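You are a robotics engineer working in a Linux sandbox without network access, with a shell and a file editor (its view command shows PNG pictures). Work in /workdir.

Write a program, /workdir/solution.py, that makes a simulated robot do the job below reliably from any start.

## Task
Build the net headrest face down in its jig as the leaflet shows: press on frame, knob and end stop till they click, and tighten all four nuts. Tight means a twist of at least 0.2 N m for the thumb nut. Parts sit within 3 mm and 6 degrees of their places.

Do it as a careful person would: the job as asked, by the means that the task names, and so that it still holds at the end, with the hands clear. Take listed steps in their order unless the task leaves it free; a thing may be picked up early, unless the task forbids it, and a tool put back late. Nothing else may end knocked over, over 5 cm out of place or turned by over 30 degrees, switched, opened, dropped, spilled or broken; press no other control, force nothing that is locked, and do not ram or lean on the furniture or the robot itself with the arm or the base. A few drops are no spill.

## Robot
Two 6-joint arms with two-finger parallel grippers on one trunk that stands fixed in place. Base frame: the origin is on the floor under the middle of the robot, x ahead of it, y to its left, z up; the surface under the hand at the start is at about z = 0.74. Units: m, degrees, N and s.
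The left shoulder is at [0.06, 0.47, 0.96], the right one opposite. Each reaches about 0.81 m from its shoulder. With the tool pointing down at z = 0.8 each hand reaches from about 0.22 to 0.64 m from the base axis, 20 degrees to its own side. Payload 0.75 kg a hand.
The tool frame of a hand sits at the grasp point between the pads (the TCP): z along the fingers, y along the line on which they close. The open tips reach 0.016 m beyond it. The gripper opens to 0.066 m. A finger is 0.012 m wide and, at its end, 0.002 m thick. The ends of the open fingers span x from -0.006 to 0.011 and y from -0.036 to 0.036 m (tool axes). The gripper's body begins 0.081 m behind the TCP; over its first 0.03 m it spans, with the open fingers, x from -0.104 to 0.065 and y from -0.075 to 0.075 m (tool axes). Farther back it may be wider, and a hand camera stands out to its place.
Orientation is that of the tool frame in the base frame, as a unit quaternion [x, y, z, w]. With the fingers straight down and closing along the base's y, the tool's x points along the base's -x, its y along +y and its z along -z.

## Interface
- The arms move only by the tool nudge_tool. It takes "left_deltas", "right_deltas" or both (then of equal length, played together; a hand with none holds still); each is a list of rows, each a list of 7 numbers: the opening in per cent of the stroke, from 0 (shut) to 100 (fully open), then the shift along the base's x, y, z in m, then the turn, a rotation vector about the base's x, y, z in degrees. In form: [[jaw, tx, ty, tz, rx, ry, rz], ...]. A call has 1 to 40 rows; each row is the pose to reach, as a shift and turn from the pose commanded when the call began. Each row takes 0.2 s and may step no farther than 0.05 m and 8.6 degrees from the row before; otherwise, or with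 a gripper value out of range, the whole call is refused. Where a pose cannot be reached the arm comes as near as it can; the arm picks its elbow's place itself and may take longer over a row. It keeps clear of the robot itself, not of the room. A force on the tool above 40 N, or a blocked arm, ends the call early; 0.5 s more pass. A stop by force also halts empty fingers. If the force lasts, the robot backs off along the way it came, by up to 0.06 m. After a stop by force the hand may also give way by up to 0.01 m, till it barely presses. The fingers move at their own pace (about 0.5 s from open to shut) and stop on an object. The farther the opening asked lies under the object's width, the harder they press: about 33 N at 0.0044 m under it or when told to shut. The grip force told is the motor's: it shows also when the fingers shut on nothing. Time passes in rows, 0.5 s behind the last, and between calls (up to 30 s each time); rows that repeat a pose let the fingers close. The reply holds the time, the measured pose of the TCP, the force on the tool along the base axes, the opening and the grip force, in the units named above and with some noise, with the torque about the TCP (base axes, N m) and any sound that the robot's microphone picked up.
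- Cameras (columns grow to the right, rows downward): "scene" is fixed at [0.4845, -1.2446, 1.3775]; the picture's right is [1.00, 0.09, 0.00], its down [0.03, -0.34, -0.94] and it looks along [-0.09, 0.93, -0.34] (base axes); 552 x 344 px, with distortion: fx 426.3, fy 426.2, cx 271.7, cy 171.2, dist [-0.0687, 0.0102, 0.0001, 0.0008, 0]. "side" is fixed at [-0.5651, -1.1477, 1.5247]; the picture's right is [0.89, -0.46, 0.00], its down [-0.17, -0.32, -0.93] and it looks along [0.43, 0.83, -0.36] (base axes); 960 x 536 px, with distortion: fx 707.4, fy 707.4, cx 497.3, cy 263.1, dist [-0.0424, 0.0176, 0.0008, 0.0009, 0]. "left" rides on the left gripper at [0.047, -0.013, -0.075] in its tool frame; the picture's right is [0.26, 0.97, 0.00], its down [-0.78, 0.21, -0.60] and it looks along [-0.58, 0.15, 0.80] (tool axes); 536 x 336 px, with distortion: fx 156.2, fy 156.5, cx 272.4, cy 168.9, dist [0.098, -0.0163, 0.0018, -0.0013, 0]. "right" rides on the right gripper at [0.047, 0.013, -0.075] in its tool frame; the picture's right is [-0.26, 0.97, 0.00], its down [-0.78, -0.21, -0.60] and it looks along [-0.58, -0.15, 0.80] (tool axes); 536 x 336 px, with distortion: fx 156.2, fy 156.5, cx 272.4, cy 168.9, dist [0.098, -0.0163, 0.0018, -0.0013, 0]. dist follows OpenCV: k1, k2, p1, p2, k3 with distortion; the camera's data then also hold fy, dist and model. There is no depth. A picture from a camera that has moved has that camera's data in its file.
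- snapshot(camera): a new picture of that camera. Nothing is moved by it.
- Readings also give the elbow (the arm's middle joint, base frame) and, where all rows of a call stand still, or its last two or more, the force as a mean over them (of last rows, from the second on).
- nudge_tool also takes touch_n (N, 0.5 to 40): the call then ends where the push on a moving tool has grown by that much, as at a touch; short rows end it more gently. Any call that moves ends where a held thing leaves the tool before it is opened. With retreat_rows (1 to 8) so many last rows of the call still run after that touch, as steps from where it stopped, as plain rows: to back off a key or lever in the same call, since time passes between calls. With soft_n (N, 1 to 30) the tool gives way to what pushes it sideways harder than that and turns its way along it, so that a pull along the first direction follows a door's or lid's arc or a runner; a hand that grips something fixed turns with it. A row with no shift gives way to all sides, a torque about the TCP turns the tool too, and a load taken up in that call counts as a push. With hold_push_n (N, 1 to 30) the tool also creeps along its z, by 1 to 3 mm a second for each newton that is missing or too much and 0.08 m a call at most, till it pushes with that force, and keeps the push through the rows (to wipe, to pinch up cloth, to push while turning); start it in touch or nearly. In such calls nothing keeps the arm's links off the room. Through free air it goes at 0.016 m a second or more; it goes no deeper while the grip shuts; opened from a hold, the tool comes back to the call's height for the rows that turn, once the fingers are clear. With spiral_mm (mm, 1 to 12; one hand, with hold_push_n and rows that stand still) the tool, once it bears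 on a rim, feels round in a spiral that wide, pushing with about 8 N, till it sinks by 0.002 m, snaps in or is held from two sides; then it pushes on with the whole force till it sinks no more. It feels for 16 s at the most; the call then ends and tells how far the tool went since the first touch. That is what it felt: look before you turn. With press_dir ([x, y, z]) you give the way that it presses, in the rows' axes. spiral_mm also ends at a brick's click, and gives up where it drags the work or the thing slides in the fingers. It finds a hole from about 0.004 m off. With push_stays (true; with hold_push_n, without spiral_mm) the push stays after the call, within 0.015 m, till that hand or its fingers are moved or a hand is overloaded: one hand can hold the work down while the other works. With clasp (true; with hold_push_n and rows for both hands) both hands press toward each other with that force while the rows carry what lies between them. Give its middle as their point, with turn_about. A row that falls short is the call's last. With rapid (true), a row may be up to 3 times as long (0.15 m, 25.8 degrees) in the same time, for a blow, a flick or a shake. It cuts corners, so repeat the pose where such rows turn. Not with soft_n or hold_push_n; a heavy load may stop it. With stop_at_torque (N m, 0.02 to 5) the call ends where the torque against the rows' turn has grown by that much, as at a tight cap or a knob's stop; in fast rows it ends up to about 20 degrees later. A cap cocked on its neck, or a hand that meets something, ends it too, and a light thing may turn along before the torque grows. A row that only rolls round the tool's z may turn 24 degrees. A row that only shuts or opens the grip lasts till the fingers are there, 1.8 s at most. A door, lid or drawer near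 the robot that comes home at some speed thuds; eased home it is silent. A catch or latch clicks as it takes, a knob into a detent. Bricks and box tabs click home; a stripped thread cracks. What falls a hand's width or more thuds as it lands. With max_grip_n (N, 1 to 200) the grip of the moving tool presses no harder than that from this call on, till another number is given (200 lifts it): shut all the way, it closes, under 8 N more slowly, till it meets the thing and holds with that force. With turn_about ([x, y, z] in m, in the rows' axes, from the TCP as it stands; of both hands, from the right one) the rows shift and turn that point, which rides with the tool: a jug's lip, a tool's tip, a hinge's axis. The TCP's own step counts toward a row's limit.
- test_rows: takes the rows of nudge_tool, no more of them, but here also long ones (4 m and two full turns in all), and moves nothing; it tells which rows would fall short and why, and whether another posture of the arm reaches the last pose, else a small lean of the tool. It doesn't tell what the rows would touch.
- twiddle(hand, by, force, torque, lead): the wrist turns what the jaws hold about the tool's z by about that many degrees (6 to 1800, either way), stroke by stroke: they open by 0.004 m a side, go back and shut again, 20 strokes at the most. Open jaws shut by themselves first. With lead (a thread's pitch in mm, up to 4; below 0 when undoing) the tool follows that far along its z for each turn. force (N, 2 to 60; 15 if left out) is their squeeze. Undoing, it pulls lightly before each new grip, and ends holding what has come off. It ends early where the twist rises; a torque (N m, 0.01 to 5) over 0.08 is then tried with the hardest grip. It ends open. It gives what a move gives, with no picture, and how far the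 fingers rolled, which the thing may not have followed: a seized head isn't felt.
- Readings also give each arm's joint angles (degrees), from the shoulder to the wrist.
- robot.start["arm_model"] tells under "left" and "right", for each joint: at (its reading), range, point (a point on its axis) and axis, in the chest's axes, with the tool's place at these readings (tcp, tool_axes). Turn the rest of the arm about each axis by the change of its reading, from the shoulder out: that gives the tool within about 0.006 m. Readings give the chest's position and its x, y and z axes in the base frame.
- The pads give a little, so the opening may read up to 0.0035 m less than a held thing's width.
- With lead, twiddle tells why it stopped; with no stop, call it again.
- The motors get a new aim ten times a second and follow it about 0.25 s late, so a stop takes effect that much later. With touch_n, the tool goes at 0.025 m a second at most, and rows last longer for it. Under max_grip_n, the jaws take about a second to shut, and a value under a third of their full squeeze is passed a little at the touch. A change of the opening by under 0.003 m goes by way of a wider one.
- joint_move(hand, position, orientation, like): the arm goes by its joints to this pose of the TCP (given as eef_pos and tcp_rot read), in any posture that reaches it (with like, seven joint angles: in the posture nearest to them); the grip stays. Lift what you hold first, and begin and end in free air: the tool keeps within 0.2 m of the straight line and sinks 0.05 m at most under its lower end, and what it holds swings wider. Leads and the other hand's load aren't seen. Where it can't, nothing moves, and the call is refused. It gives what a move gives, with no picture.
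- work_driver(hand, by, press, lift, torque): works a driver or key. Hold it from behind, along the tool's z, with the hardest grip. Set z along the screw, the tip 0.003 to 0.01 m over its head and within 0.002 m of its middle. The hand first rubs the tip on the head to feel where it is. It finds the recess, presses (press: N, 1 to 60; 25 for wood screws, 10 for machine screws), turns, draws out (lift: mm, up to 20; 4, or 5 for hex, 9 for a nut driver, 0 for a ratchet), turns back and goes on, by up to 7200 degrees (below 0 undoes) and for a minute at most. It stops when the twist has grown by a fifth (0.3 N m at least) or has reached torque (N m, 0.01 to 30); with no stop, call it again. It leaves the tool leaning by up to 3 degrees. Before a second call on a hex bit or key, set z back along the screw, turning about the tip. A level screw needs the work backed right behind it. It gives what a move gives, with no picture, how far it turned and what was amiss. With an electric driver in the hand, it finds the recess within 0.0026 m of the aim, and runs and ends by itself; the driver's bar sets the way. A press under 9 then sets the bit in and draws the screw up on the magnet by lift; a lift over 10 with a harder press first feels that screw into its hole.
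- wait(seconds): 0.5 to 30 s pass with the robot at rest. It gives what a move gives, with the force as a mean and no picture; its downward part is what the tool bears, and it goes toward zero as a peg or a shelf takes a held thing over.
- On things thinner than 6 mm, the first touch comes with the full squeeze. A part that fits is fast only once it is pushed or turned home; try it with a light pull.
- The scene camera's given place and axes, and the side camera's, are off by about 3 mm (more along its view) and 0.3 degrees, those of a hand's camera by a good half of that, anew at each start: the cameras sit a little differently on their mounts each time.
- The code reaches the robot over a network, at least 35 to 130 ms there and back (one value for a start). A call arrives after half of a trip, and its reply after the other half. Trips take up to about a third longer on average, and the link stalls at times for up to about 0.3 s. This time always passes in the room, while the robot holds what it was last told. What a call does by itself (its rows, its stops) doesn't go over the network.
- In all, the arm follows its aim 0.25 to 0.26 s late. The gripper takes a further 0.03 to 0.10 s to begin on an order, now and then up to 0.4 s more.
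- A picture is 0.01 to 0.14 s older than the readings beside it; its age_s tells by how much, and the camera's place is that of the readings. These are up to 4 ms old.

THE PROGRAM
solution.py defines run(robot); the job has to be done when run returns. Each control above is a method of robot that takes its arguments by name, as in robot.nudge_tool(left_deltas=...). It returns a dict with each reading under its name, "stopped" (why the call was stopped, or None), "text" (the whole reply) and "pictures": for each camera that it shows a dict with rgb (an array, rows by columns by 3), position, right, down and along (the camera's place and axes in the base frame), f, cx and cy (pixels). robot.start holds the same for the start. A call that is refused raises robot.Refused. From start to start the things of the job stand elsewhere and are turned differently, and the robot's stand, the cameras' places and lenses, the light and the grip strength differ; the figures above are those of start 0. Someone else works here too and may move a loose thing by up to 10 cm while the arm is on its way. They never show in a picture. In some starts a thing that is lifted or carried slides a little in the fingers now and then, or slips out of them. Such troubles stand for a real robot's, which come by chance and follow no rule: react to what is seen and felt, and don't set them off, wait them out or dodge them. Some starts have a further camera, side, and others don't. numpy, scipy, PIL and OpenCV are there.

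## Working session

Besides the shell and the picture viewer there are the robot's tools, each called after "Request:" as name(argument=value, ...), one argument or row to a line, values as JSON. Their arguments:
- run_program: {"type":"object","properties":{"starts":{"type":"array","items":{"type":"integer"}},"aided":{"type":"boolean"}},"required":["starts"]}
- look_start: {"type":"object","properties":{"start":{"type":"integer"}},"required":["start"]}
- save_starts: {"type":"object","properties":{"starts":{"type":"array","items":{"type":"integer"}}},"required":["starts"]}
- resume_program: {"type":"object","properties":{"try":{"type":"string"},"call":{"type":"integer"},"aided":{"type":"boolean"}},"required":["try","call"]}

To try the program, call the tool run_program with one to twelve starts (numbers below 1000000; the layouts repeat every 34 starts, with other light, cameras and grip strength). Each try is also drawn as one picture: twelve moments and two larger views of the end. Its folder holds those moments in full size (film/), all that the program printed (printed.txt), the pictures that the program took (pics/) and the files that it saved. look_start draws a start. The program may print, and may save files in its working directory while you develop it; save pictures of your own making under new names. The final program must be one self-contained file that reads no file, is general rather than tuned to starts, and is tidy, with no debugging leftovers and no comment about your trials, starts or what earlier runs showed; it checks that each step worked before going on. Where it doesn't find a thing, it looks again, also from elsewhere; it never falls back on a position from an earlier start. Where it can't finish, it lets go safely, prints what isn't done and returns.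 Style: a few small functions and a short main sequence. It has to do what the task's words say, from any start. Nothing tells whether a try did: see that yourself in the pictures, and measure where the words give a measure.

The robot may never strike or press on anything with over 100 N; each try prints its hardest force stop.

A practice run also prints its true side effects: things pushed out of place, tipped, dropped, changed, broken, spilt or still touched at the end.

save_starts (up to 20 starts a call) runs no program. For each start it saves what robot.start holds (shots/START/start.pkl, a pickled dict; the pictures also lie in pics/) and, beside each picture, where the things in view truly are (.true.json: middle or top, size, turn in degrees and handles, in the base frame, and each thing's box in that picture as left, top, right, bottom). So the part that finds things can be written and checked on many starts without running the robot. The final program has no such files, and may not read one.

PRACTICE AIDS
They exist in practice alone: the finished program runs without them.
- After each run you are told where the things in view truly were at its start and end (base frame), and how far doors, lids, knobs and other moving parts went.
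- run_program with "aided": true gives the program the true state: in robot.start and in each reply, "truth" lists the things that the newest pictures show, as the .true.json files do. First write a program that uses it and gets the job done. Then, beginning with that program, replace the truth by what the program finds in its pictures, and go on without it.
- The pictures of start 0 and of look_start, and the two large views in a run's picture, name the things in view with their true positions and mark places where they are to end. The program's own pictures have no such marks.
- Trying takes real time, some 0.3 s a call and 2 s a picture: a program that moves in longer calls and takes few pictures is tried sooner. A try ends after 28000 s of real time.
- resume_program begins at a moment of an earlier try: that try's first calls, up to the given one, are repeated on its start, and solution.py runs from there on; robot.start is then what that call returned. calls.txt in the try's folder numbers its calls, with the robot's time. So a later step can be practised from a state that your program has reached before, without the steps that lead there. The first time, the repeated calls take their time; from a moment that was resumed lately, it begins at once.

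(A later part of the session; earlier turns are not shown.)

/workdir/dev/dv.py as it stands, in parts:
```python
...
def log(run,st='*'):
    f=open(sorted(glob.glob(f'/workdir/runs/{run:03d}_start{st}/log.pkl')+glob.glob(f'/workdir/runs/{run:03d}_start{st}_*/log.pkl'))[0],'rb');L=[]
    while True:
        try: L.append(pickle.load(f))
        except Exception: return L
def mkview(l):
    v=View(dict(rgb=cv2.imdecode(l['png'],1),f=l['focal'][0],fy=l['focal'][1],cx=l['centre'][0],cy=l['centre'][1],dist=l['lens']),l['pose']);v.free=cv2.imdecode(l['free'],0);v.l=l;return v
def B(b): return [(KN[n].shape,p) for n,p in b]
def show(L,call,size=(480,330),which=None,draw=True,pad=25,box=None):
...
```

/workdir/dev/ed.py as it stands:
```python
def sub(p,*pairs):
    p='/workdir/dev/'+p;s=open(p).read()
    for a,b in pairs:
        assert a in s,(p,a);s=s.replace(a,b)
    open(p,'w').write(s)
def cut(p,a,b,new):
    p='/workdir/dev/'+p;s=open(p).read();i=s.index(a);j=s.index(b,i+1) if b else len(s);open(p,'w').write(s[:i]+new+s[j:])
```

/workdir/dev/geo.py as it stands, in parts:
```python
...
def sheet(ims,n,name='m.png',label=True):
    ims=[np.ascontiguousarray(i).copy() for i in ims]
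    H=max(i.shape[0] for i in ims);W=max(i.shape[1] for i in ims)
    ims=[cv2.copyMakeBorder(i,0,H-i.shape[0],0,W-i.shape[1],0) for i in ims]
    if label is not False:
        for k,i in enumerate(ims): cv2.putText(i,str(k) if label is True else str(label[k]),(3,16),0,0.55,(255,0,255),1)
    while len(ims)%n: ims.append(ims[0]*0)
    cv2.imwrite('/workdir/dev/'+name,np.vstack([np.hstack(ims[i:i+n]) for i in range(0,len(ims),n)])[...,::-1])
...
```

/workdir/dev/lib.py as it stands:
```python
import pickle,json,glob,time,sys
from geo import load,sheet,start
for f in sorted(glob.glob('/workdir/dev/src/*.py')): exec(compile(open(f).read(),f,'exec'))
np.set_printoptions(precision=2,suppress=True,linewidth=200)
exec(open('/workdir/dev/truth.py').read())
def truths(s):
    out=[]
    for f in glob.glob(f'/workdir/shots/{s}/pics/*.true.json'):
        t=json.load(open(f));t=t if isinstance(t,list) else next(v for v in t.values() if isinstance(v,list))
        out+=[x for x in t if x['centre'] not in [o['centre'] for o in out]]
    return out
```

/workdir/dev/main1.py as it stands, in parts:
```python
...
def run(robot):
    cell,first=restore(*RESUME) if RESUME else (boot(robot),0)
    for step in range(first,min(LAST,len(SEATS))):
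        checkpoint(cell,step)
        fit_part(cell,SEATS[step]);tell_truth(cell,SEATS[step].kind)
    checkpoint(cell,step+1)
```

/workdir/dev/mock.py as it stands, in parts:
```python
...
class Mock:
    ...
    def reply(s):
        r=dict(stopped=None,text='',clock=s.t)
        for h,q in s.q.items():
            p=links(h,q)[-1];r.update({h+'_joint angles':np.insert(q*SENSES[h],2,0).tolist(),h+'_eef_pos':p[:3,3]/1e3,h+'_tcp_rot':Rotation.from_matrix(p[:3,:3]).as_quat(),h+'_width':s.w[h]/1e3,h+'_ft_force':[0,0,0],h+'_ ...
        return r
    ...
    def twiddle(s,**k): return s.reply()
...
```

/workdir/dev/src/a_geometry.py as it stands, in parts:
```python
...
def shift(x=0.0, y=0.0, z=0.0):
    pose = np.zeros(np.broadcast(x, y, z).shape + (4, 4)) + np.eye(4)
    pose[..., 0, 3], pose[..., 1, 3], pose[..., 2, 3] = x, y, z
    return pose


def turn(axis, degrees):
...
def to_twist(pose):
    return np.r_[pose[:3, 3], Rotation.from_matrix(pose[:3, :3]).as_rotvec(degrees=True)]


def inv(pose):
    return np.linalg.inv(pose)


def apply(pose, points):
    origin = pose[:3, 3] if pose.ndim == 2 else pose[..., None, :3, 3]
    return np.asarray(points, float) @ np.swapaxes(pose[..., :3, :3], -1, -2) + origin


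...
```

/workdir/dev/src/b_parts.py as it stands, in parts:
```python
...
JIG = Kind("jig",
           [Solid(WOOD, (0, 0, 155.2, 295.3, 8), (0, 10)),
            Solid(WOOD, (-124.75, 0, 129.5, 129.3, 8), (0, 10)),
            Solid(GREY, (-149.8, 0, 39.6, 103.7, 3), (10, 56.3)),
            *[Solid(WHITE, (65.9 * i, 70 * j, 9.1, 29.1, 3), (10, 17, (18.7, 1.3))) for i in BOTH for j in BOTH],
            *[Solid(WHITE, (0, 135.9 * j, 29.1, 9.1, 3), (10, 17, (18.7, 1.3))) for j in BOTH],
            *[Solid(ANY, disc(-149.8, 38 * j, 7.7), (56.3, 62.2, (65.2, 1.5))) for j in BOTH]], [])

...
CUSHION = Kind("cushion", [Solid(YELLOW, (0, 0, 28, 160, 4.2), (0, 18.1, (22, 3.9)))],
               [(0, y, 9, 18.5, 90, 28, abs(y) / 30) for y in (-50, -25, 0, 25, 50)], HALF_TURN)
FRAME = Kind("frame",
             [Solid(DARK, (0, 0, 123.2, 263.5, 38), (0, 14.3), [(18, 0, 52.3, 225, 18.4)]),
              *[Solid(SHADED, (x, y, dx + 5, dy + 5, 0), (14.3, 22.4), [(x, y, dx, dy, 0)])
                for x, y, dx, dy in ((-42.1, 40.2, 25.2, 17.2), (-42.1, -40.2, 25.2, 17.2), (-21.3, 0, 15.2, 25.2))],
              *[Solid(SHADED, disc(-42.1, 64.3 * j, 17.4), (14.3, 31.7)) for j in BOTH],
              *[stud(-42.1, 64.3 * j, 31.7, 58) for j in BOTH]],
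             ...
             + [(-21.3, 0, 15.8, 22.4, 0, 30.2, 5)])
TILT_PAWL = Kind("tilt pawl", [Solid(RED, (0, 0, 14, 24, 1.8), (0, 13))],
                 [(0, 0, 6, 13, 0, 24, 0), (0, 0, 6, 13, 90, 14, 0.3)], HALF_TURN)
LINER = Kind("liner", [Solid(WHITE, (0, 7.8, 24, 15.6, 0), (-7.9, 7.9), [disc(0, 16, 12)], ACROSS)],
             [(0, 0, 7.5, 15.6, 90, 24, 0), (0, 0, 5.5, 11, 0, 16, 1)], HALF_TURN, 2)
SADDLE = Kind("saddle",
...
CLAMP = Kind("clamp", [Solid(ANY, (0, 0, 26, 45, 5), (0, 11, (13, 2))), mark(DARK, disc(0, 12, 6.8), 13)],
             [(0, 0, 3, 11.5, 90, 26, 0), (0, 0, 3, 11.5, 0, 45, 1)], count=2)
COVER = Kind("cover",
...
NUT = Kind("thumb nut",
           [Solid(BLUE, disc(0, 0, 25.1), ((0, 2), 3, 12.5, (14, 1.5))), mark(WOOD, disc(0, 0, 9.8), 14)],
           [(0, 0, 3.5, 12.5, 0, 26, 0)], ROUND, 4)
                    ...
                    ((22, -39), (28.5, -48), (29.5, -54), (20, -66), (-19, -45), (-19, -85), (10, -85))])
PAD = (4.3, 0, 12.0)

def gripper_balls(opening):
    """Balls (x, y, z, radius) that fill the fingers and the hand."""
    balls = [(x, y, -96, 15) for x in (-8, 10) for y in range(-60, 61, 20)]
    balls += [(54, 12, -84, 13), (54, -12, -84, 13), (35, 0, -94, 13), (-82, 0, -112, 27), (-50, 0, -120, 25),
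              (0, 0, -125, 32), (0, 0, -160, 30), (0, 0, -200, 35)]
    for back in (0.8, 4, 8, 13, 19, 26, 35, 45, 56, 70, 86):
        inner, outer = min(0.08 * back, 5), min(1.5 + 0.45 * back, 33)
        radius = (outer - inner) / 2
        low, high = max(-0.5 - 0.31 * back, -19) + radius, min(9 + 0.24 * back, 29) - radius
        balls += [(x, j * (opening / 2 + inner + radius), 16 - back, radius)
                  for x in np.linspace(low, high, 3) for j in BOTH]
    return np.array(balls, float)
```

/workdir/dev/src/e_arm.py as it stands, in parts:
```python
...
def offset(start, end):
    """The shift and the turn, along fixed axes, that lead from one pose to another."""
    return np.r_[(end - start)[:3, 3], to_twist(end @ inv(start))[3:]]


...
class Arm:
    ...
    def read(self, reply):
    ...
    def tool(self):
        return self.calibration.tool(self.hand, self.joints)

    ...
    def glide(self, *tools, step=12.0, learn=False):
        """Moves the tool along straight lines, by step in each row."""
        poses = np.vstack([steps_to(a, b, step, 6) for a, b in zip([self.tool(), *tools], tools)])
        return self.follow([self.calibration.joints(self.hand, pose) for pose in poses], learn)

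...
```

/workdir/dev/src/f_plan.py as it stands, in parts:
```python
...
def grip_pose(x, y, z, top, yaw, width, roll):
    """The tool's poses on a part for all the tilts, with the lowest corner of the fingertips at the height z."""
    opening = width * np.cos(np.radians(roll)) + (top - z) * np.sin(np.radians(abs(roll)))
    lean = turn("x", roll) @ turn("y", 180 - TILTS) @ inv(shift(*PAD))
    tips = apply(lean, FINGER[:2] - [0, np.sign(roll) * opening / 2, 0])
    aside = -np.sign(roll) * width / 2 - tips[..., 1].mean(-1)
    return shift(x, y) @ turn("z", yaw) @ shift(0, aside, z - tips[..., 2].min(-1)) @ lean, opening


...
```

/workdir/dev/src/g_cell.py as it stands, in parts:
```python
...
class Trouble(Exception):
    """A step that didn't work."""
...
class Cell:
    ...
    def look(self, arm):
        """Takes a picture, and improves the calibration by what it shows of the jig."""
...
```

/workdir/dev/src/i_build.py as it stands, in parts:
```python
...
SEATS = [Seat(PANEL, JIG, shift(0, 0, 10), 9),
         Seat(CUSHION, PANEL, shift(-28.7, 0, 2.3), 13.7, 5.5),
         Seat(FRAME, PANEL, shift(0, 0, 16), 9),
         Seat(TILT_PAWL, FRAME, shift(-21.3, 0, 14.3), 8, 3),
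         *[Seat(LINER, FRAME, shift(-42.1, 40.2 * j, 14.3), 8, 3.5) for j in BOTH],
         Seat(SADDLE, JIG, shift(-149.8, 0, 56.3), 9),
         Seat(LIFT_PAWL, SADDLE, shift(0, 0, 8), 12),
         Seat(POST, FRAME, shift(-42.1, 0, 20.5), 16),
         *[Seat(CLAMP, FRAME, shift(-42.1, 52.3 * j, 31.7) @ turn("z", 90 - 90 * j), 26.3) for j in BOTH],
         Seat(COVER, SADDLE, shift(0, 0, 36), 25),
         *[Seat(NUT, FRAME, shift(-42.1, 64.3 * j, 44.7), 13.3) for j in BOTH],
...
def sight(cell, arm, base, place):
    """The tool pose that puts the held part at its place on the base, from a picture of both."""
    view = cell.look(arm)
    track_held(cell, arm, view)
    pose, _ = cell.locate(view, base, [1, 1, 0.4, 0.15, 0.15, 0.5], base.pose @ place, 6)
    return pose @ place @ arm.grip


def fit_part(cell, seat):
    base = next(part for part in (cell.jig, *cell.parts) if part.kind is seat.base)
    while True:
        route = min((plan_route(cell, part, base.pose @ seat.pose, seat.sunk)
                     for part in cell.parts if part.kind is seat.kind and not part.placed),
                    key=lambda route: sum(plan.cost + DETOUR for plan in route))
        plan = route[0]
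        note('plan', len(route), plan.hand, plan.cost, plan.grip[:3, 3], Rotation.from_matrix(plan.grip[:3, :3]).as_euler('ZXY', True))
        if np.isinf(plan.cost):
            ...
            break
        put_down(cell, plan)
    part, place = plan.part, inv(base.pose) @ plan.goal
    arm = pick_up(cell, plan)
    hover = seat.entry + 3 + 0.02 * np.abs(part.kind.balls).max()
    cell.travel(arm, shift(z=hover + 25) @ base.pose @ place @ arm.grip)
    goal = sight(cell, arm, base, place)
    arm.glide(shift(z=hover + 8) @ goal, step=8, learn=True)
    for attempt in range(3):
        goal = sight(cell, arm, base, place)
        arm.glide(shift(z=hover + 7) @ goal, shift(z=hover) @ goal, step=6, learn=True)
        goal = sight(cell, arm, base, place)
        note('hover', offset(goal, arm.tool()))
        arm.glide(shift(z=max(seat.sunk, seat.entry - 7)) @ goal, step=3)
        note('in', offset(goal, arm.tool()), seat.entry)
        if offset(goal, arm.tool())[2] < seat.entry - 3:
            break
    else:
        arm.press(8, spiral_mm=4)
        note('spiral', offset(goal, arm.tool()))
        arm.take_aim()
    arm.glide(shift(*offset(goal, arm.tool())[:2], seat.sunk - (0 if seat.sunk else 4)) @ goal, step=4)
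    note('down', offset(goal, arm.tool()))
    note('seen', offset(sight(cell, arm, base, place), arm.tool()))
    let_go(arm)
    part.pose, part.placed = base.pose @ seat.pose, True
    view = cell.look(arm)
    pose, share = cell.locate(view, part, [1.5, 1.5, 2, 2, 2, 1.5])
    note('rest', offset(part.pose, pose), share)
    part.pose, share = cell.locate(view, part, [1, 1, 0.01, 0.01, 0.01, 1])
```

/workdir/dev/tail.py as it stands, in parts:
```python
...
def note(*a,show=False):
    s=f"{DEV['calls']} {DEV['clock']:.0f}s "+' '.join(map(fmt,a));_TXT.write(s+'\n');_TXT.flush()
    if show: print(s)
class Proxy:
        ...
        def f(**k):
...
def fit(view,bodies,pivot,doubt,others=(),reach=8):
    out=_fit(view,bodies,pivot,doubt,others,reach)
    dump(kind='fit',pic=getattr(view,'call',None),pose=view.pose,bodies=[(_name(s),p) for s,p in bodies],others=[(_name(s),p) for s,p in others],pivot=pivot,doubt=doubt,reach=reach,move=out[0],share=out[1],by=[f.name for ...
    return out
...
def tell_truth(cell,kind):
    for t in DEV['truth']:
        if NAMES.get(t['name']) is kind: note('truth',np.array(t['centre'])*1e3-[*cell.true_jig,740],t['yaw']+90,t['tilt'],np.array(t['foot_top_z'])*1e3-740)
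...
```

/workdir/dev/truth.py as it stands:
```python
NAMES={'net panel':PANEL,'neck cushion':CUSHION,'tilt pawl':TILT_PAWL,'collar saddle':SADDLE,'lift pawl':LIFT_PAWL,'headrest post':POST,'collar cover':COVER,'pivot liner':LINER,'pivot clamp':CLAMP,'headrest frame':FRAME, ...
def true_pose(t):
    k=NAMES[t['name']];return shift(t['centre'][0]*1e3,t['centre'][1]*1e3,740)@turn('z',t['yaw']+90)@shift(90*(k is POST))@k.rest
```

```bash
cd /workdir/runs; grep -v "held\|at grip" 015_start16/notes.txt | cut -d' ' -f1,3- | cut -c1-330
```

```text
19 left 7 [487.0 70.0 -0.0] [0.0 0.2 -0.7 -0.0 -1.2 4.4]
35 right 14 [483.2 66.6 -0.2] [0.8 0.0 -0.4 -3.2 -0.6 2.6]
35 == step 0 net panel cpu 3
35 plan 1 left 0.00 [-52.4 5.9 20.8] [90.0 0.0 -172.0]
39 seen [-1.0 4.6 -0.3 -0.1 -0.0 -0.5] 0.71
41 seen [0.2 -0.0 -0.2 -0.3 0.0 -0.1] 0.83
43 seen [-0.5 -0.0 -0.4 -0.1 0.2 -0.1] 0.80
45 width 15.40 15.30 [0.1 1.4 -0.6 0.2 0.3 -0.2]
54 hover [0.8 -0.2 13.9 0.0 -0.1 0.0]
55 in [1.1 -0.4 4.2 -0.1 -0.2 0.1] 9
56 down [1.2 -0.5 1.6 -0.1 0.1 0.0]
57 seen [0.3 -0.1 1.8 -1.6 -1.7 0.1]
60 rest [0.2 2.5 -1.5 0.2 -1.6 -0.2] 0.90
60 truth [2.0 -5.0 21.0] 0.00 0 [10.0 33.0]
60 == step 1 cushion cpu 6
60 plan 1 right 2.37 [0.0 10.0 22.6] [90.0 0.0 -148.0]
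63 seen [-1.4 5.6 0.2 0.0 0.0 -0.2] 0.83
65 seen [-0.5 -0.1 0.7 0.0 0.0 0.0] 0.91
67 seen [-0.3 0.1 0.7 0.0 0.0 0.0] 0.93
69 width 26.90 28.00 [1.5 0.6 -0.1 0.3 -0.1 0.2]
77 hover [-0.1 -0.4 18.3 0.1 -0.0 0.0]
78 in [0.3 1.1 9.6 0.2 0.0 0.2] 13.70
79 down [1.6 1.2 7.4 0.2 -0.3 -0.3]
80 seen [2.0 0.3 7.3 0.0 -0.1 0.0]
83 rest [1.4 -0.0 2.1 0.2 -0.1 0.0] 0.93
83 truth [-25.0 -5.0 23.0] 180.00 0 [12.0 34.0]
83 == step 2 frame cpu 8
83 plan 1 left 0.12 [-34.9 5.9 18.8] [90.0 0.0 -172.0]
86 seen [0.2 3.4 -0.3 0.0 0.0 -0.2] 0.74
88 seen [-0.2 0.2 -0.1 0.0 -0.0 -0.0] 0.76
90 seen [0.1 0.2 0.1 0.1 -0.0 -0.0] 0.76
92 width 53.80 53.50 [-0.5 -0.5 -0.0 -0.2 0.1 0.0]
100 hover [-1.6 1.2 12.2 0.0 0.2 -0.2]
101 in [0.3 -0.1 2.7 0.0 0.2 -0.0] 9
102 REPLY nudge_tool None | heard: snap
102 down [1.5 -0.7 0.9 -0.1 -0.2 0.1]
103 seen [0.4 -1.0 0.9 0.0 -0.2 -0.1]
106 rest [0.7 -0.7 0.2 0.0 0.2 -0.2] 0.60
106 truth [2.0 -6.0 55.0] 0.00 0 [26.0 84.0]
106 == step 3 tilt pawl cpu 10
106 plan 1 right 3.18 [0.0 10.0 19.6] [90.0 0.0 -148.0]
109 seen [-1.5 5.9 -0.1 0.0 -0.0 0.5] 0.93
111 seen [0.2 0.2 -0.2 0.0 -0.1 -0.3] 0.90
113 seen [0.1 -0.2 -0.1 0.0 -0.0 -0.5] 0.95
115 width 12.80 14.00 [-1.1 -0.6 -0.8 -0.1 0.2 0.2]
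123 hover [-0.4 -0.2 11.1 -0.3 0.1 -0.1]
124 in [-0.1 -0.1 5.7 -0.1 0.1 -0.1] 8
127 hover [-0.5 -1.2 9.5 -0.0 0.2 -0.2]
128 in [0.5 0.6 5.9 0.3 -0.0 -0.2] 8
131 hover [-0.5 -1.8 9.7 0.4 -0.6 -0.2]
132 in [0.2 0.2 6.1 -0.0 -0.1 -0.0] 8
133 REPLY nudge_tool None | the right tool went since the first touch: [-0.0024, -0.0007, -0.0002]
133 spiral [-2.2 0.6 5.7 1.2 -0.8 0.2]
135 down [-1.3 0.7 6.0 0.3 -0.2 0.1]
136 seen [0.2 -0.1 5.7 -0.7 0.1 0.2]
139 rest [-1.3 2.1 0.9 -0.1 0.9 0.1] 0.87
139 truth [-20.0 -4.0 50.0] 180.00 0 [43.0 57.0]
139 == step 4 liner cpu 13
139 plan 1 right 0.43 [0.0 8.8 22.1] [90.0 0.0 -156.0]
141 seen [-1.5 4.5 -0.0 -0.0 0.0 0.1] 0.93
143 seen [0.1 -0.0 -0.2 -0.0 -0.0 -0.8] 0.81
145 seen [-0.1 0.1 -0.3 -0.1 0.0 -0.1] 0.80
147 width 23.00 24.00 [-0.4 0.3 0.1 0.0 0.2 -0.2]
155 hover [-0.4 -0.7 9.8 -0.3 0.2 -0.1]
156 in [0.0 0.7 8.3 0.1 0.0 0.1] 8
159 hover [0.2 0.5 12.9 0.5 -0.3 -0.0]
160 in [1.2 0.5 7.8 0.1 -0.1 -0.1] 8
163 hover [-0.2 -0.2 11.7 -0.2 0.2 0.1]
164 in [0.7 0.5 7.7 0.0 0.1 -0.1] 8
165 REPLY nudge_tool None | the right tool went since the first touch: [-0.0038, -0.0032, 0.0002]
165 spiral [-3.4 -3.2 8.2 2.9 -2.0 -1.7]
167 down [-1.0 -0.9 7.9 0.5 -0.0 -0.4]
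168 seen [0.1 0.0 7.8 0.4 -0.1 -0.0]
171 rest [-1.3 0.6 1.8 -0.0 -0.2 0.0] 0.94
171 truth [-41.0 -45.0 51.0] 180.00 0 [43.0 59.0]
171 truth [-205.0 7.0 8.0] 255.00 0 [0.0 16.0]
171 == step 5 liner cpu 15
171 plan 1 left 0.33 [0.0 4.3 23.5] [90.0 0.0 180.0]
174 seen [-2.2 5.8 0.0 -0.0 0.0 -1.0] 0.75
176 seen [-0.2 -0.5 0.1 -0.0 0.0 0.1] 0.82
178 seen [-0.0 -0.1 0.1 -0.0 0.0 -0.4] 0.79
180 width 23.00 24.00 [-0.8 -0.7 0.9 0.2 0.2 0.2]
188 hover [-0.2 -0.3 11.8 0.3 0.2 -0.1]
189 in [0.1 -0.1 4.5 0.1 0.0 -0.1] 8
190 down [-0.1 -0.2 2.7 -0.1 -0.0 -0.0]
191 seen [-0.6 0.6 4.4 -0.4 -0.1 -0.2]
194 rest [-1.7 -1.8 0.8 -3.8 0.1 -0.0] 0.79
194 truth [-41.0 -45.0 51.0] 180.00 0 [43.0 59.0]
194 truth [-41.0 34.0 51.0] 0.00 0 [43.0 59.0]
194 == step 6 saddle cpu 17
194 plan 1 right 0.74 [0.0 20.9 23.8] [90.0 0.0 -172.0]
197 seen [-1.9 5.4 0.1 -0.1 -0.1 -0.1] 0.84
199 seen [-0.2 0.1 0.4 -0.0 -0.1 -0.0] 0.84
201 seen [-0.3 0.2 0.4 -0.0 -0.1 0.0] 0.84
203 width 43.50 44.00 [0.4 -0.9 -1.2 -0.1 -0.1 -0.1]
211 hover [0.3 -1.0 11.7 -0.1 -0.1 0.1]
212 in [0.8 0.2 7.1 0.2 -0.3 0.2] 9
215 hover [0.8 0.5 13.2 0.2 -0.0 -0.1]
216 in [0.4 -0.0 6.7 0.3 -0.1 -0.0] 9
219 hover [0.6 -1.2 10.5 -0.1 -0.2 -0.2]
220 in [0.3 -0.1 2.5 0.1 -0.1 -0.1] 9
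221 down [0.5 -0.1 0.9 0.3 -0.1 -0.0]
222 seen [0.5 -0.2 0.7 0.4 0.0 -0.1]
225 rest [0.2 -0.2 0.8 0.9 0.4 -0.1] 0.81
225 truth [-147.0 -4.0 87.0] 180.00 0 [56.0 117.0]
225 == step 7 lift pawl cpu 20
225 plan 1 right 0.41 [38.4 0.0 17.9] [-0.0 0.0 -164.0]
227 seen [-0.5 4.5 0.2 -0.0 0.0 -0.7] 0.67
229 seen [0.2 0.6 0.2 0.1 0.0 0.1] 0.65
231 seen [0.2 0.3 0.0 0.2 0.1 0.3] 0.55
233 width 24.80 26.00 [0.5 0.4 0.4 -0.0 -0.2 -0.5]
241 hover [-1.3 -0.3 9.1 0.8 -1.4 -0.4]
242 in [0.4 0.4 7.5 -0.0 -0.2 -0.2] 12
243 down [1.2 0.8 -0.0 0.4 -0.2 0.0]
244 seen [1.9 0.1 3.4 -0.5 2.3 0.2]
247 rest [1.3 0.5 0.1 -2.7 0.3 -0.5] 0.69
247 truth [-146.0 -4.0 70.0] 179.00 0 [64.0 76.0]
247 == step 8 post cpu 21
247 plan 1 right 3.68 [-58.8 0.0 47.1] [180.0 0.0 -156.0]
249 seen [1.2 5.7 -0.0 -0.1 0.0 -0.1] 0.59
251 seen [-0.4 -0.2 -0.4 -0.0 0.2 0.2] 0.60
253 seen [-0.4 -0.2 -0.2 0.0 0.1 -0.1] 0.66
255 width 43.40 44.00 [2.6 0.6 1.3 0.1 -0.5 -0.1]
263 hover [-0.3 -1.7 18.3 -0.3 0.0 -0.2]
264 in [-1.7 -1.2 5.7 -0.6 0.2 -0.3] 16
265 down [-0.5 0.1 1.1 0.2 -0.2 -0.1]
266 seen [-0.9 -0.0 0.4 0.1 -0.1 -0.1]
269 rest [-2.0 0.4 0.1 -0.0 0.3 0.1] 0.66
269 truth [-131.0 -5.0 73.0] 0.00 0 [46.0 100.0]
269 == step 9 clamp cpu 24
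269 plan 1 left 0.13 [-0.0 -5.9 18.8] [-90.0 0.0 -172.0]
272 seen [-1.1 5.1 -0.7 0.0 0.0 -0.4] 0.44
274 seen [-0.6 0.8 -0.7 0.0 0.0 -3.1] 0.44
276 seen [-0.1 -0.0 -0.7 0.0 -0.0 0.7] 0.40
278 width 25.40 26.00 [-1.5 0.2 -0.1 -0.2 0.3 -0.3]
286 hover [-0.6 0.0 29.9 -0.2 -0.1 -0.1]
287 in [0.1 -0.4 18.5 0.0 -0.0 -0.0] 26.30
288 down [2.7 -3.7 9.7 -1.2 -0.8 -0.1]
289 seen [2.8 -3.9 9.6 -2.5 -0.6 -0.8]
292 rest [2.2 -0.1 7.5 -0.6 1.3 -1.4] 0.51
292 truth [-113.0 92.0 6.0] 250.00 0 [0.0 13.0]
292 truth [-36.0 -59.0 77.0] 177.00 53 [57.0 98.0]
292 == step 10 clamp cpu 27
292 plan 1 left 5.16 [-1.6 7.4 20.1] [90.0 -8.0 -164.0]
294 seen [-0.6 6.0 -0.6 0.0 0.0 -1.5] 0.44
296 seen [-0.1 -0.5 -0.9 0.0 0.1 -0.6] 0.45
298 seen [0.0 -0.5 -1.2 0.0 0.1 -0.3] 0.47
300 width 25.80 26.93 [1.5 -1.4 1.6 -0.2 0.1 0.1]
308 hover [0.5 0.7 29.0 -0.2 0.4 -0.1]
309 in [0.6 0.6 19.0 0.0 -0.3 -0.1] 26.30
310 down [4.0 -5.5 11.6 -1.6 -1.5 -0.2]
311 seen [2.4 -5.1 11.9 -1.1 -1.9 0.9]
314 rest [-2.6 0.6 -2.2 -0.3 -0.5 1.4] 0.31
314 truth [13.0 34.0 32.0] 142.00 137 [11.0 53.0]
314 truth [-36.0 -59.0 77.0] 177.00 53 [57.0 98.0]
314 == step 11 cover cpu 28
314 plan 1 right 0.56 [0.0 5.9 18.3] [90.0 0.0 -172.0]
317 seen [-1.5 4.7 0.2 0.0 0.0 0.2] 0.95
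319 seen [-0.1 0.2 0.4 0.1 0.1 -0.0] 0.94
321 seen [-0.0 0.2 0.5 0.1 0.1 0.0] 0.93
323 width 43.20 44.00 [-0.3 -0.4 -0.4 -0.2 0.1 0.3]
331 hover [-0.4 0.0 25.0 0.0 0.5 0.1]
332 in [0.2 -0.8 17.6 -0.1 0.0 0.1] 25
333 down [0.7 -0.3 1.2 0.1 -0.1 0.0]
334 seen [0.5 0.2 1.0 -0.1 0.1 0.2]
337 rest [0.4 -0.4 1.3 -0.5 0.9 0.1] 0.91
337 truth [-147.0 -6.0 99.0] 180.00 0 [93.0 105.0]
337 == step 12 thumb nut cpu 30
337 end cpu 30
```

```bash
cd /workdir/dev; grep "held" ../runs/015_start16/notes.txt | cut -d' ' -f1,4- | awk 'NR%2==1' | tail -22; grep -v "at grip\|^ " ../runs/015_start27/notes.txt | cut -d' ' -f1,3- | head -20; python - <<'E'
from dv import *
L=log(15,16);sheet([show(L,c,(380,300),which=1,pad=30) for c in (272,276,280,286,289,308,311,292,155,168,241,331)],4,label=False)
E
```

```text
157 [0.1 0.0 -0.0 0.0 -0.0 -0.1] 0.93 [0.4 0.1 -0.5 0.1 -0.1 -0.1] 0.94
161 [0.2 -0.0 -0.0 0.0 -0.0 -0.1] 0.92 [0.3 -0.0 -0.4 0.1 0.0 -0.1] 0.93
168 [0.2 -0.0 -0.0 0.1 -0.0 -0.2] 0.92 [0.3 -0.0 -0.4 0.1 0.0 -0.2] 0.93
184 [-0.3 0.1 -0.1 -0.0 -0.7 -0.1] 0.69 [0.4 0.0 -1.4 0.1 -1.9 -0.2] 0.69
188 [-0.2 0.2 -0.1 -0.1 -0.6 -0.0] 0.74 [0.5 0.0 -1.8 -0.1 -1.5 0.1] 0.81
205 [0.5 0.3 -0.4 0.0 0.0 -0.3] 0.72 [0.5 0.3 -0.5 0.0 -0.0 -0.3] 0.73
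209 [0.4 0.3 -0.2 0.1 0.2 -0.3] 0.75 [0.5 0.4 -0.3 0.1 0.1 -0.4] 0.75
213 [0.4 0.3 -0.3 0.2 0.3 -0.3] 0.75 [0.4 0.3 -0.3 0.2 0.2 -0.3] 0.76
217 [0.4 0.3 -0.3 0.1 0.8 -0.3] 0.76 [0.4 0.3 -0.4 0.1 0.8 -0.3] 0.76
222 [0.3 0.3 -0.4 0.1 1.0 -0.3] 0.75 [0.4 0.4 -0.5 0.1 1.0 -0.3] 0.75
237 [-0.1 0.3 0.2 1.5 -1.6 0.1] 0.63 [-0.8 0.1 1.8 1.5 0.4 0.3] 0.68
241 [0.2 0.9 0.1 0.1 0.2 -0.9] 0.61 [-0.5 0.7 1.5 0.1 1.9 -0.6] 0.59
257 [1.5 0.2 -0.0 0.3 0.4 0.1] 0.80 [1.6 0.2 -0.1 0.4 0.4 0.1] 0.80
261 [1.6 0.3 0.0 0.3 0.4 0.2] 0.76 [1.7 0.3 -0.0 0.4 0.4 0.2] 0.76
266 [1.5 0.3 0.1 0.3 0.2 0.1] 0.67 [3.0 0.6 -1.6 -0.3 1.1 -0.0] 0.59
282 [-0.2 0.0 -0.1 0.2 0.1 0.1] 0.63 [-1.0 -0.0 -1.0 -0.1 7.1 -0.8] 0.65
286 [-0.4 0.0 -0.0 -0.0 0.5 0.1] 0.68 [-1.1 -0.1 -0.8 -0.7 6.7 -0.8] 0.71
302 [-1.2 0.0 0.0 0.4 1.9 0.2] 0.55 [-1.5 -0.1 -0.3 0.9 5.7 0.5] 0.59
306 [-0.9 -0.6 0.4 -0.1 -0.1 0.2] 0.63 [-1.2 -0.4 2.2 -0.4 -4.3 0.6] 0.73
311 [-1.4 0.1 -0.0 0.4 -0.6 -0.5] 0.58 [-1.3 -0.0 1.2 0.7 -7.6 -0.5] 0.60
327 [0.2 0.1 -0.2 0.1 0.0 0.2] 0.96 [0.2 0.1 -0.3 -0.0 0.1 0.2] 0.96
331 [0.2 0.1 -0.2 0.1 -0.0 0.2] 0.94 [0.2 0.1 -0.4 -0.0 0.0 0.2] 0.94
19 left 7 [589.3 -77.8 -0.0] [0.4 -0.5 0.1 -1.0 -2.8 -1.8]
34 right 14 [580.3 -86.2 -0.3] [1.0 0.3 -0.2 -4.8 0.8 -1.0]
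34 == step 0 net panel cpu 3
34 plan 1 left 12.58 [-54.3 50.0 20.3] [90.0 -14.0 -148.0]
38 seen [-1.1 2.8 -1.1 -0.4 0.1 -0.4] 0.70
40 seen [-0.6 1.1 -1.4 -0.3 0.1 -0.1] 0.68
42 seen [-0.3 0.4 -1.5 -0.2 -0.1 -0.1] 0.65
44 width 15.70 17.51 [0.1 -0.4 0.2 -0.0 -0.1 0.1]
46 held [0.6 -0.1 -0.3 -1.2 -0.3 -0.6] 0.45 [1.8 -0.6 -1.5 -2.0 -0.5 -1.0] 0.49
49 held [0.7 -0.1 -0.3 -1.4 -0.1 -0.8] 0.51 [2.7 -0.6 -1.0 -2.4 -2.0 -1.0] 0.55
51 held [0.7 0.0 -0.3 -1.2 -0.1 -0.7] 0.47 [3.2 -0.5 -0.8 -2.3 -2.2 -0.9] 0.51
53 held [0.6 0.1 -0.3 -1.0 -0.0 -0.6] 0.47 [3.0 -0.5 -0.8 -2.2 -2.3 -0.8] 0.51
53 hover [-0.6 0.4 12.3 0.2 -0.2 -0.4]
54 in [0.7 -0.2 3.8 0.0 -0.3 0.1] 9
55 down [2.0 -1.0 -1.1 -0.1 -0.4 0.2]
56 held [-0.7 0.2 0.1 -1.5 -0.3 -1.1] 0.37 [-4.3 -0.4 5.0 1.3 -3.0 -1.2] 0.40
56 seen [2.1 0.3 -2.6 0.3 0.2 0.2]
59 rest [1.7 -1.3 -2.9 0.3 1.5 0.1] 0.59
59 truth [3.0 -6.0 21.0] 0.00 0 [10.0 33.0]
59 == step 1 cushion cpu 6
```

View /workdir/dev/m.png

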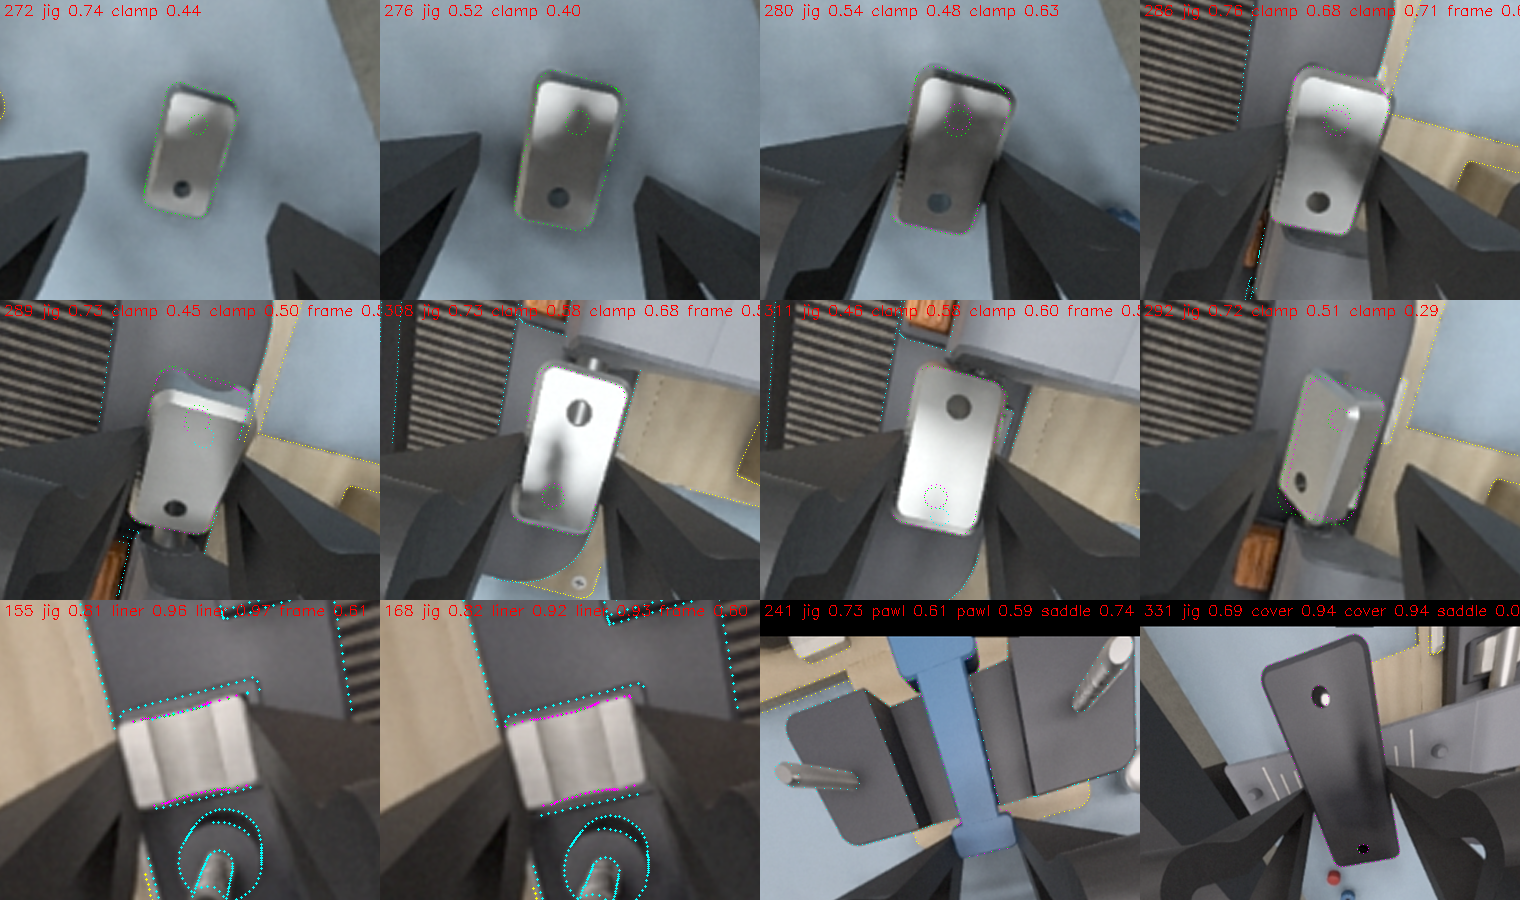

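```bash
cd /workdir/dev; sed -i "s/turn('z',t\['yaw'\]+90)/turn('z',t['yaw']+90+180*(k is CLAMP))/" truth.py; python - <<'E'
from dv import *
print({t['name']:t['size'] for t in truths(0)})
L=log(15,16)
FP=shift(-0.5,-1,26)
for l in L:
    if l['kind']=='view' and l['call'] in (14,16,18,30,32,34,106,119,121,123,136,139,151,153,155,168,171,182,184,188,191,194,207,211,225,259,263,282,286,327):
        v=mkview(l);f=[f for f in L if f['kind']=='fit' and f['pic']==l['call']][0];o=B(f['others']);piv=shift(*apply(l['tool'],PAD))
        D=[3,3,3,1,1,1];m,s,I=fit(v,[(JIG.shape,np.eye(4))],piv,D,o);r=[l['call'],l['hand'][0],to_twist(inv(piv)@m@piv).round(1),np.sqrt(np.diag(inv(I+1e-3*np.eye(6))))[:3].round(1)]
        if l['call']>105:
            m,s,I=fit(v,[(FRAME.shape,FP)],piv,D,[b for b in o if b[0] is not FRAME.shape]+[(JIG.shape,np.eye(4))]);r+=[to_twist(inv(piv)@m@piv).round(1),np.sqrt(np.diag(inv(I+1e-3*np.eye(6))))[:3].round(1),round(s,2)]
        print(*r)
sheet([show(L,c,(750,470)) for c in (106,123,171,194)],2,label=False)
E
```

```text
{'net panel': [0.26, 0.12, 0.023], 'neck cushion': [0.16, 0.028, 0.022], 'tilt pawl': [0.024, 0.014, 0.014], 'collar saddle': [0.108, 0.044, 0.061], 'lift pawl': [0.026, 0.075, 0.012], 'headrest post': [0.1, 0.205, 0.054], 'collar cover': [0.108, 0.044, 0.012], 'pivot liner': [0.016, 0.024, 0.016], 'pivot clamp': [0.045, 0.026, 0.013], 'headrest frame': [0.264, 0.124, 0.058], 'coat knob': [0.028, 0.028, 0.028], 'end stop': [0.022, 0.022, 0.014], 'thumb nut': [0.026, 0.026, 0.014]}
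106 l [ 0.  -0.  -1.  -0.1  0.3 -0.1] [0.3 0.3 0.5] [ 1.2  0.4  0.3  0.   0.2 -0.2] [0.1 0.1 0.2] 0.6
119 r [ 0.3  0.3 -0.7  0.1  0.3  0.1] [0.5 0.6 0.3] [ 1.5  0.8  0.  -0.1  0.5 -0. ] [0.2 0.2 0.2] 0.58
121 r [ 0.5  0.6 -0.9 -0.1  0.5  0.3] [0.4 0.5 0.5] [ 1.3  0.9  0.3 -0.   0.5 -0. ] [0.1 0.2 0.1] 0.53
123 r [ 0.6  0.7 -1.1 -0.1  0.6  0.3] [0.4 0.5 0.5] [ 1.3  0.7  0.3  0.1  0.5 -0. ] [0.1 0.1 0.1] 0.54
136 r [ 0.4  0.5 -1.  -0.1  0.6  0.2] [0.4 0.6 0.4] [-0.   2.   0.8  0.2  0.5  0.1] [0.1 0.1 0.1] 0.53
139 r [ 0.2  0.   0.3  0.  -0.1  0. ] [0.5 0.5 0.2] [ 0.7  2.   0.1 -0.1  0.3  0.1] [0.2 0.2 0.2] 0.59
151 r [-0.2 -0.  -0.8  0.   0.2 -0. ] [0.3 0.5 0.4] [0.7 1.5 0.6 0.5 0.6 0.2] [0.2 0.2 0.3] 0.63
153 r [-0.   0.1 -0.9  0.   0.4  0. ] [0.2 0.4 0.4] [0.4 1.8 0.5 0.4 0.5 0.1] [0.1 0.1 0.2] 0.6
155 r [ 0.2 -0.1 -1.5 -0.   0.5 -0. ] [0.2 0.4 0.3] [ 0.4  1.6 -0.3  0.3  0.2  0.1] [0.1 0.1 0.2] 0.61
168 r [ 0.2  0.1 -0.7  0.   0.4  0. ] [0.2 0.4 0.3] [ 0.2  0.7  0.5  0.3  0.1 -0. ] [0.1 0.1 0.2] 0.59
171 r [-0.1 -0.2 -0.4  0.1  0.1 -0.1] [0.4 0.6 0.5] [0.4 0.7 0.5 0.3 0.3 0. ] [0.3 0.3 0.3] 0.64
182 l [-0.1 -0.   0.8  0.2  0.4 -0. ] [0.  0.1 0.2] [0. 0. 0. 0. 0. 0.] [31.6 31.6 31.6] 0.0
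184 l [ 0.2 -0.4  0.1 -0.4 -0.  -0.2] [0.3 0.4 0.3] [ 0.6 -0.3  1.   0.3  0.5 -0.1] [0.2 0.2 0.3] 0.57
188 l [-0.1 -0.8 -0.9 -0.5  0.5 -0.3] [0.2 0.3 0.3] [-0.2 -0.3  0.9  0.3  0.2 -0.2] [0.1 0.1 0.2] 0.55
191 l [ 0.2 -1.  -1.2 -0.6  0.5 -0.3] [0.2 0.3 0.3] [ 0.1 -0.2  0.8  0.3  0.2 -0.1] [0.1 0.1 0.2] 0.52
194 l [-0.2 -0.4 -0.3 -0.1 -0.1 -0.2] [0.3 0.4 0.3] [-0.  -0.2  0.6  0.4  0.3 -0.1] [0.2 0.2 0.3] 0.55
207 r [0. 0. 0. 0. 0. 0.] [31.6 31.6 31.6] [ 1.4 -0.8 -1.2  0.1 -0.2 -0.1] [0.3 1.6 1.1] 0.52
211 r [0. 0. 0. 0. 0. 0.] [31.6 31.6 31.6] [ 0.   0.3  0.5  0.1 -0.6 -0.3] [0.3 1.6 1.5] 0.46
225 r [-0.3 -0.2  0.2 -0.1  0.  -0.1] [26.7 27.6 30.4] [ 1.4  0.4 -1.7 -0.4 -0.2 -0.4] [0.3 1.6 1. ] 0.54
259 r [ 0.5  0.1  0.6  0.  -0.   0.1] [0.9 1.1 0.6] [ 0.1  2.   0.3 -0.3 -0.1 -0.1] [0.4 0.5 0.4] 0.53
263 r [-1.1 -0.2  0.1  0.  -0.8  0.1] [0.9 0.6 0.5] [ 0.1  0.8  0.5 -0.1  0.  -0. ] [0.2 0.3 0.3] 0.5
282 l [ 0.4 -0.1  0.7  0.  -0.1 -0.2] [0.8 0.7 0.3] [ 0.6  1.5  0.7 -0.3  0.4  0.1] [0.6 0.6 0.5] 0.64
286 l [ 0.2  0.   0.8 -0.  -0.1 -0.1] [0.6 0.6 0.3] [ 0.5  1.2  1.  -0.2  0.5  0. ] [0.4 0.4 0.4] 0.62
327 r [ 0.5  0.8 -3.1 -0.   0.2 -0.6] [ 6.3 12.   6.3] [ 1.7  0.1  1.4  0.   0.4 -0.2] [0.6 2.7 3.1] 0.58
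```

View /workdir/dev/m.png

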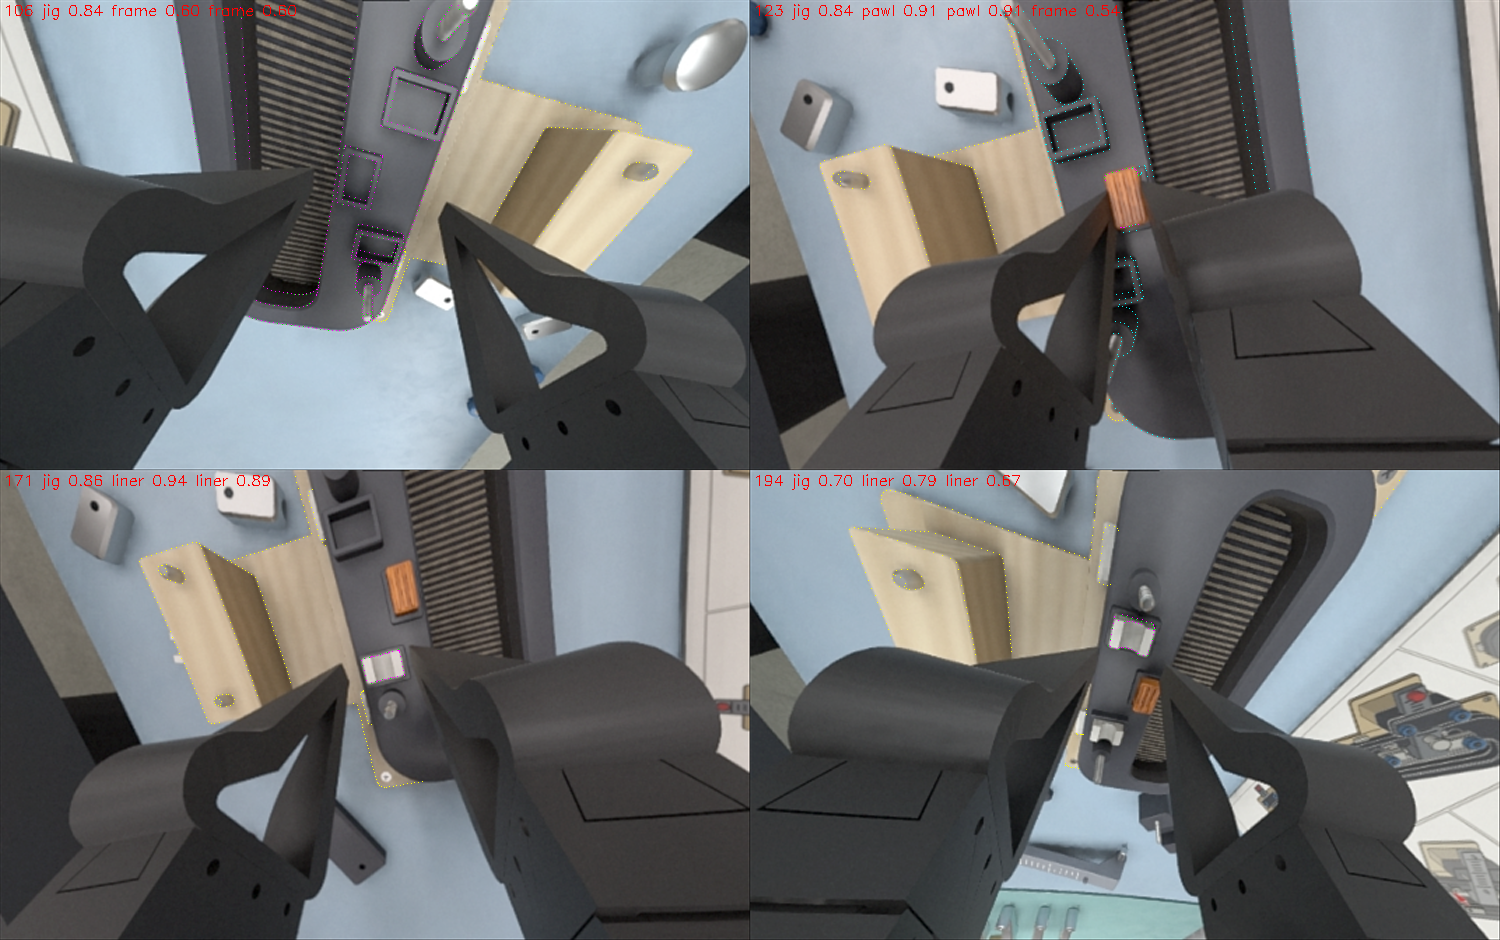

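```bash
cd /workdir/dev; python - <<'E'
from ed import *
sub('src/b_parts.py',("(0, 10)),","(0, 9.6)),"),("(10, 56.3))","(9.6, 55.8))"),("(10, 17, (18.7, 1.3))","(9.6, 16.6, (18.3, 1.3))"),("(56.3, 62.2, (65.2, 1.5))","(55.8, 61.7, (64.5, 1.5))"),
("PAD = (4.3, 0, 12.0)","PAD, TIPS = (1.5, 0, 12.0), np.array([(-5.5, 0, 16), (9.5, 0, 16)])"),
("max(-0.5 - 0.31 * back, -19)","np.clip(-0.5 - 0.31 * back, -19, -5.5)"),
("(0, 0, 14, 24, 1.8), (0, 13))","(0, 0, 14, 24, 1.8), (0, 13.4))"),("(0, 0, 6, 13, 0, 24, 0), (0, 0, 6, 13, 90, 14, 0.3)","(0, 0, 4.5, 13, 0, 24, 0), (0, 0, 4.5, 13, 90, 14, 0.3)"),
("(0, 0, 7.5, 15.6, 90, 24, 0), (0, 0, 5.5, 11, 0, 16, 1)","(0, 0, 5.5, 15.6, 90, 24, 0), (0, 0, 4.5, 11, 0, 16, 1.5)"),("(0, y, 9, 18.5, 90","(0, y, 8, 18.5, 90"),
("(0, 0, 3, 11.5, 90, 26, 0), (0, 0, 3, 11.5, 0, 45, 1)","(0, 7, 2.5, 11.5, 90, 26, 0), (0, 0, 2.5, 11.5, 0, 45, 1)"))
sub('src/f_plan.py',("FINGER[:2] - [0","TIPS - [0"))
sub('src/i_build.py',("shift(-21.3, 0, 14.3), 8, 3)","shift(-21.3, 0, 17.3), 5.2)"),("shift(-42.1, 40.2 * j, 14.3), 8, 3.5)","shift(-42.1, 40.1 * j, 17.3), 5.2)"),("13.7, 5.5)","13.7, 6)"),("shift(-149.8, 0, 56.3), 9)","shift(-149.8, 0, 56.3), 7.5)"),("shift(0, 0, 36), 25)","shift(0, 0, 36.7), 24.3)"),("shift(-42.1, 0, 20.5)","shift(-42.1, 0, 20.2)"))
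cut('src/i_build.py','    for attempt in range(3):','    arm.glide(shift(*offset','''    goal, misses = sight(cell, arm, base, place), []
    for attempt in range(15):
        aim = shift(*next_guess(misses))
        arm.glide(shift(z=hover + 6) @ aim @ goal, shift(z=hover) @ aim @ goal, step=7, learn=True)
        goal = sight(cell, arm, base, place)
        arm.glide(shift(z=max(seat.sunk, seat.entry - 7)) @ aim @ goal, step=3)
        landed = offset(goal @ inv(arm.grip), part.pose)
        note('in', aim[:2, 3], landed, seat.entry)
        if landed[2] < seat.entry - 2.7 or part.kind is NUT:
            break
        misses.append(landed[:2])
    if part.kind is NUT:
        return nut_test(cell, arm, part, base, place, seat)
''')
sub('src/i_build.py',("def fit_part",'''def next_guess(misses):
    """The likeliest offset of a hole that was missed at these offsets."""
    offsets = np.mgrid[-3:3.1:0.25, -3:3.1:0.25].reshape(2, -1).T
    belief = (1 + (offsets ** 2).sum(1) / 2) ** -2.0
    for miss in misses:
        belief *= 1 - 0.6 * np.exp(-((offsets - miss) ** 2).sum(1) / 0.8)
    return offsets[belief.argmax()]


def fit_part'''))
E
cat >> main1.py <<'E'
def nut_test(cell, arm, part, base, place, seat):
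    robot=arm.robot;h=arm.hand
    goal=sight(cell,arm,base,place)
    for d in ((0,0),(1,0),(2,0),(3.5,0),(0,1.5),(0,0)):
        arm.glide(shift(*d,seat.entry+9)@goal,shift(*d,seat.entry+3)@goal,step=7,learn=True)
        arm.glide(shift(*d,seat.entry-8)@goal,step=3);note('peck',offset(goal@inv(arm.grip),part.pose))
    cell.look(arm)
    for by,lead in ((180,1),(360,1),(360,2)):
        arm.read(robot.twiddle(hand=h,by=by,lead=lead,torque=0.25));note('tw',offset(goal,arm.tool()),arm.opening,arm.reply[h+'_wrist_torque']);cell.look(arm);tell_truth(cell,NUT)
    raise Trouble('x')
_r=restore if 0 else None
def fixup(cell):
    if FLIP:
        for p in cell.parts:
            if p.kind is CLAMP: p.pose=p.pose@turn('z',180)
            if p.kind in(LINER,TILT_PAWL): p.pose=shift(z=3)@p.pose
E
sed -i 's/^    for step in range(first/    fixup(cell)\n&/' main1.py; ./mk.sh main1.py "LAST=13;FLIP=0"; python mock.py 16 | tail -3;  ./mk.sh main1.py "LAST=13;FLIP=1;RESUME=('015_start16',269)"; sed -n '267,270p' ../runs/015_start16/calls.txt
```

```text
sol.Trouble: no grip on the tilt pawl

mock 16 done at 198 s, cpu 6
267 492.2 s nudge_tool
268 494.4 s nudge_tool
269 494.5 s snapshot
270 502.0 s nudge_tool
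```

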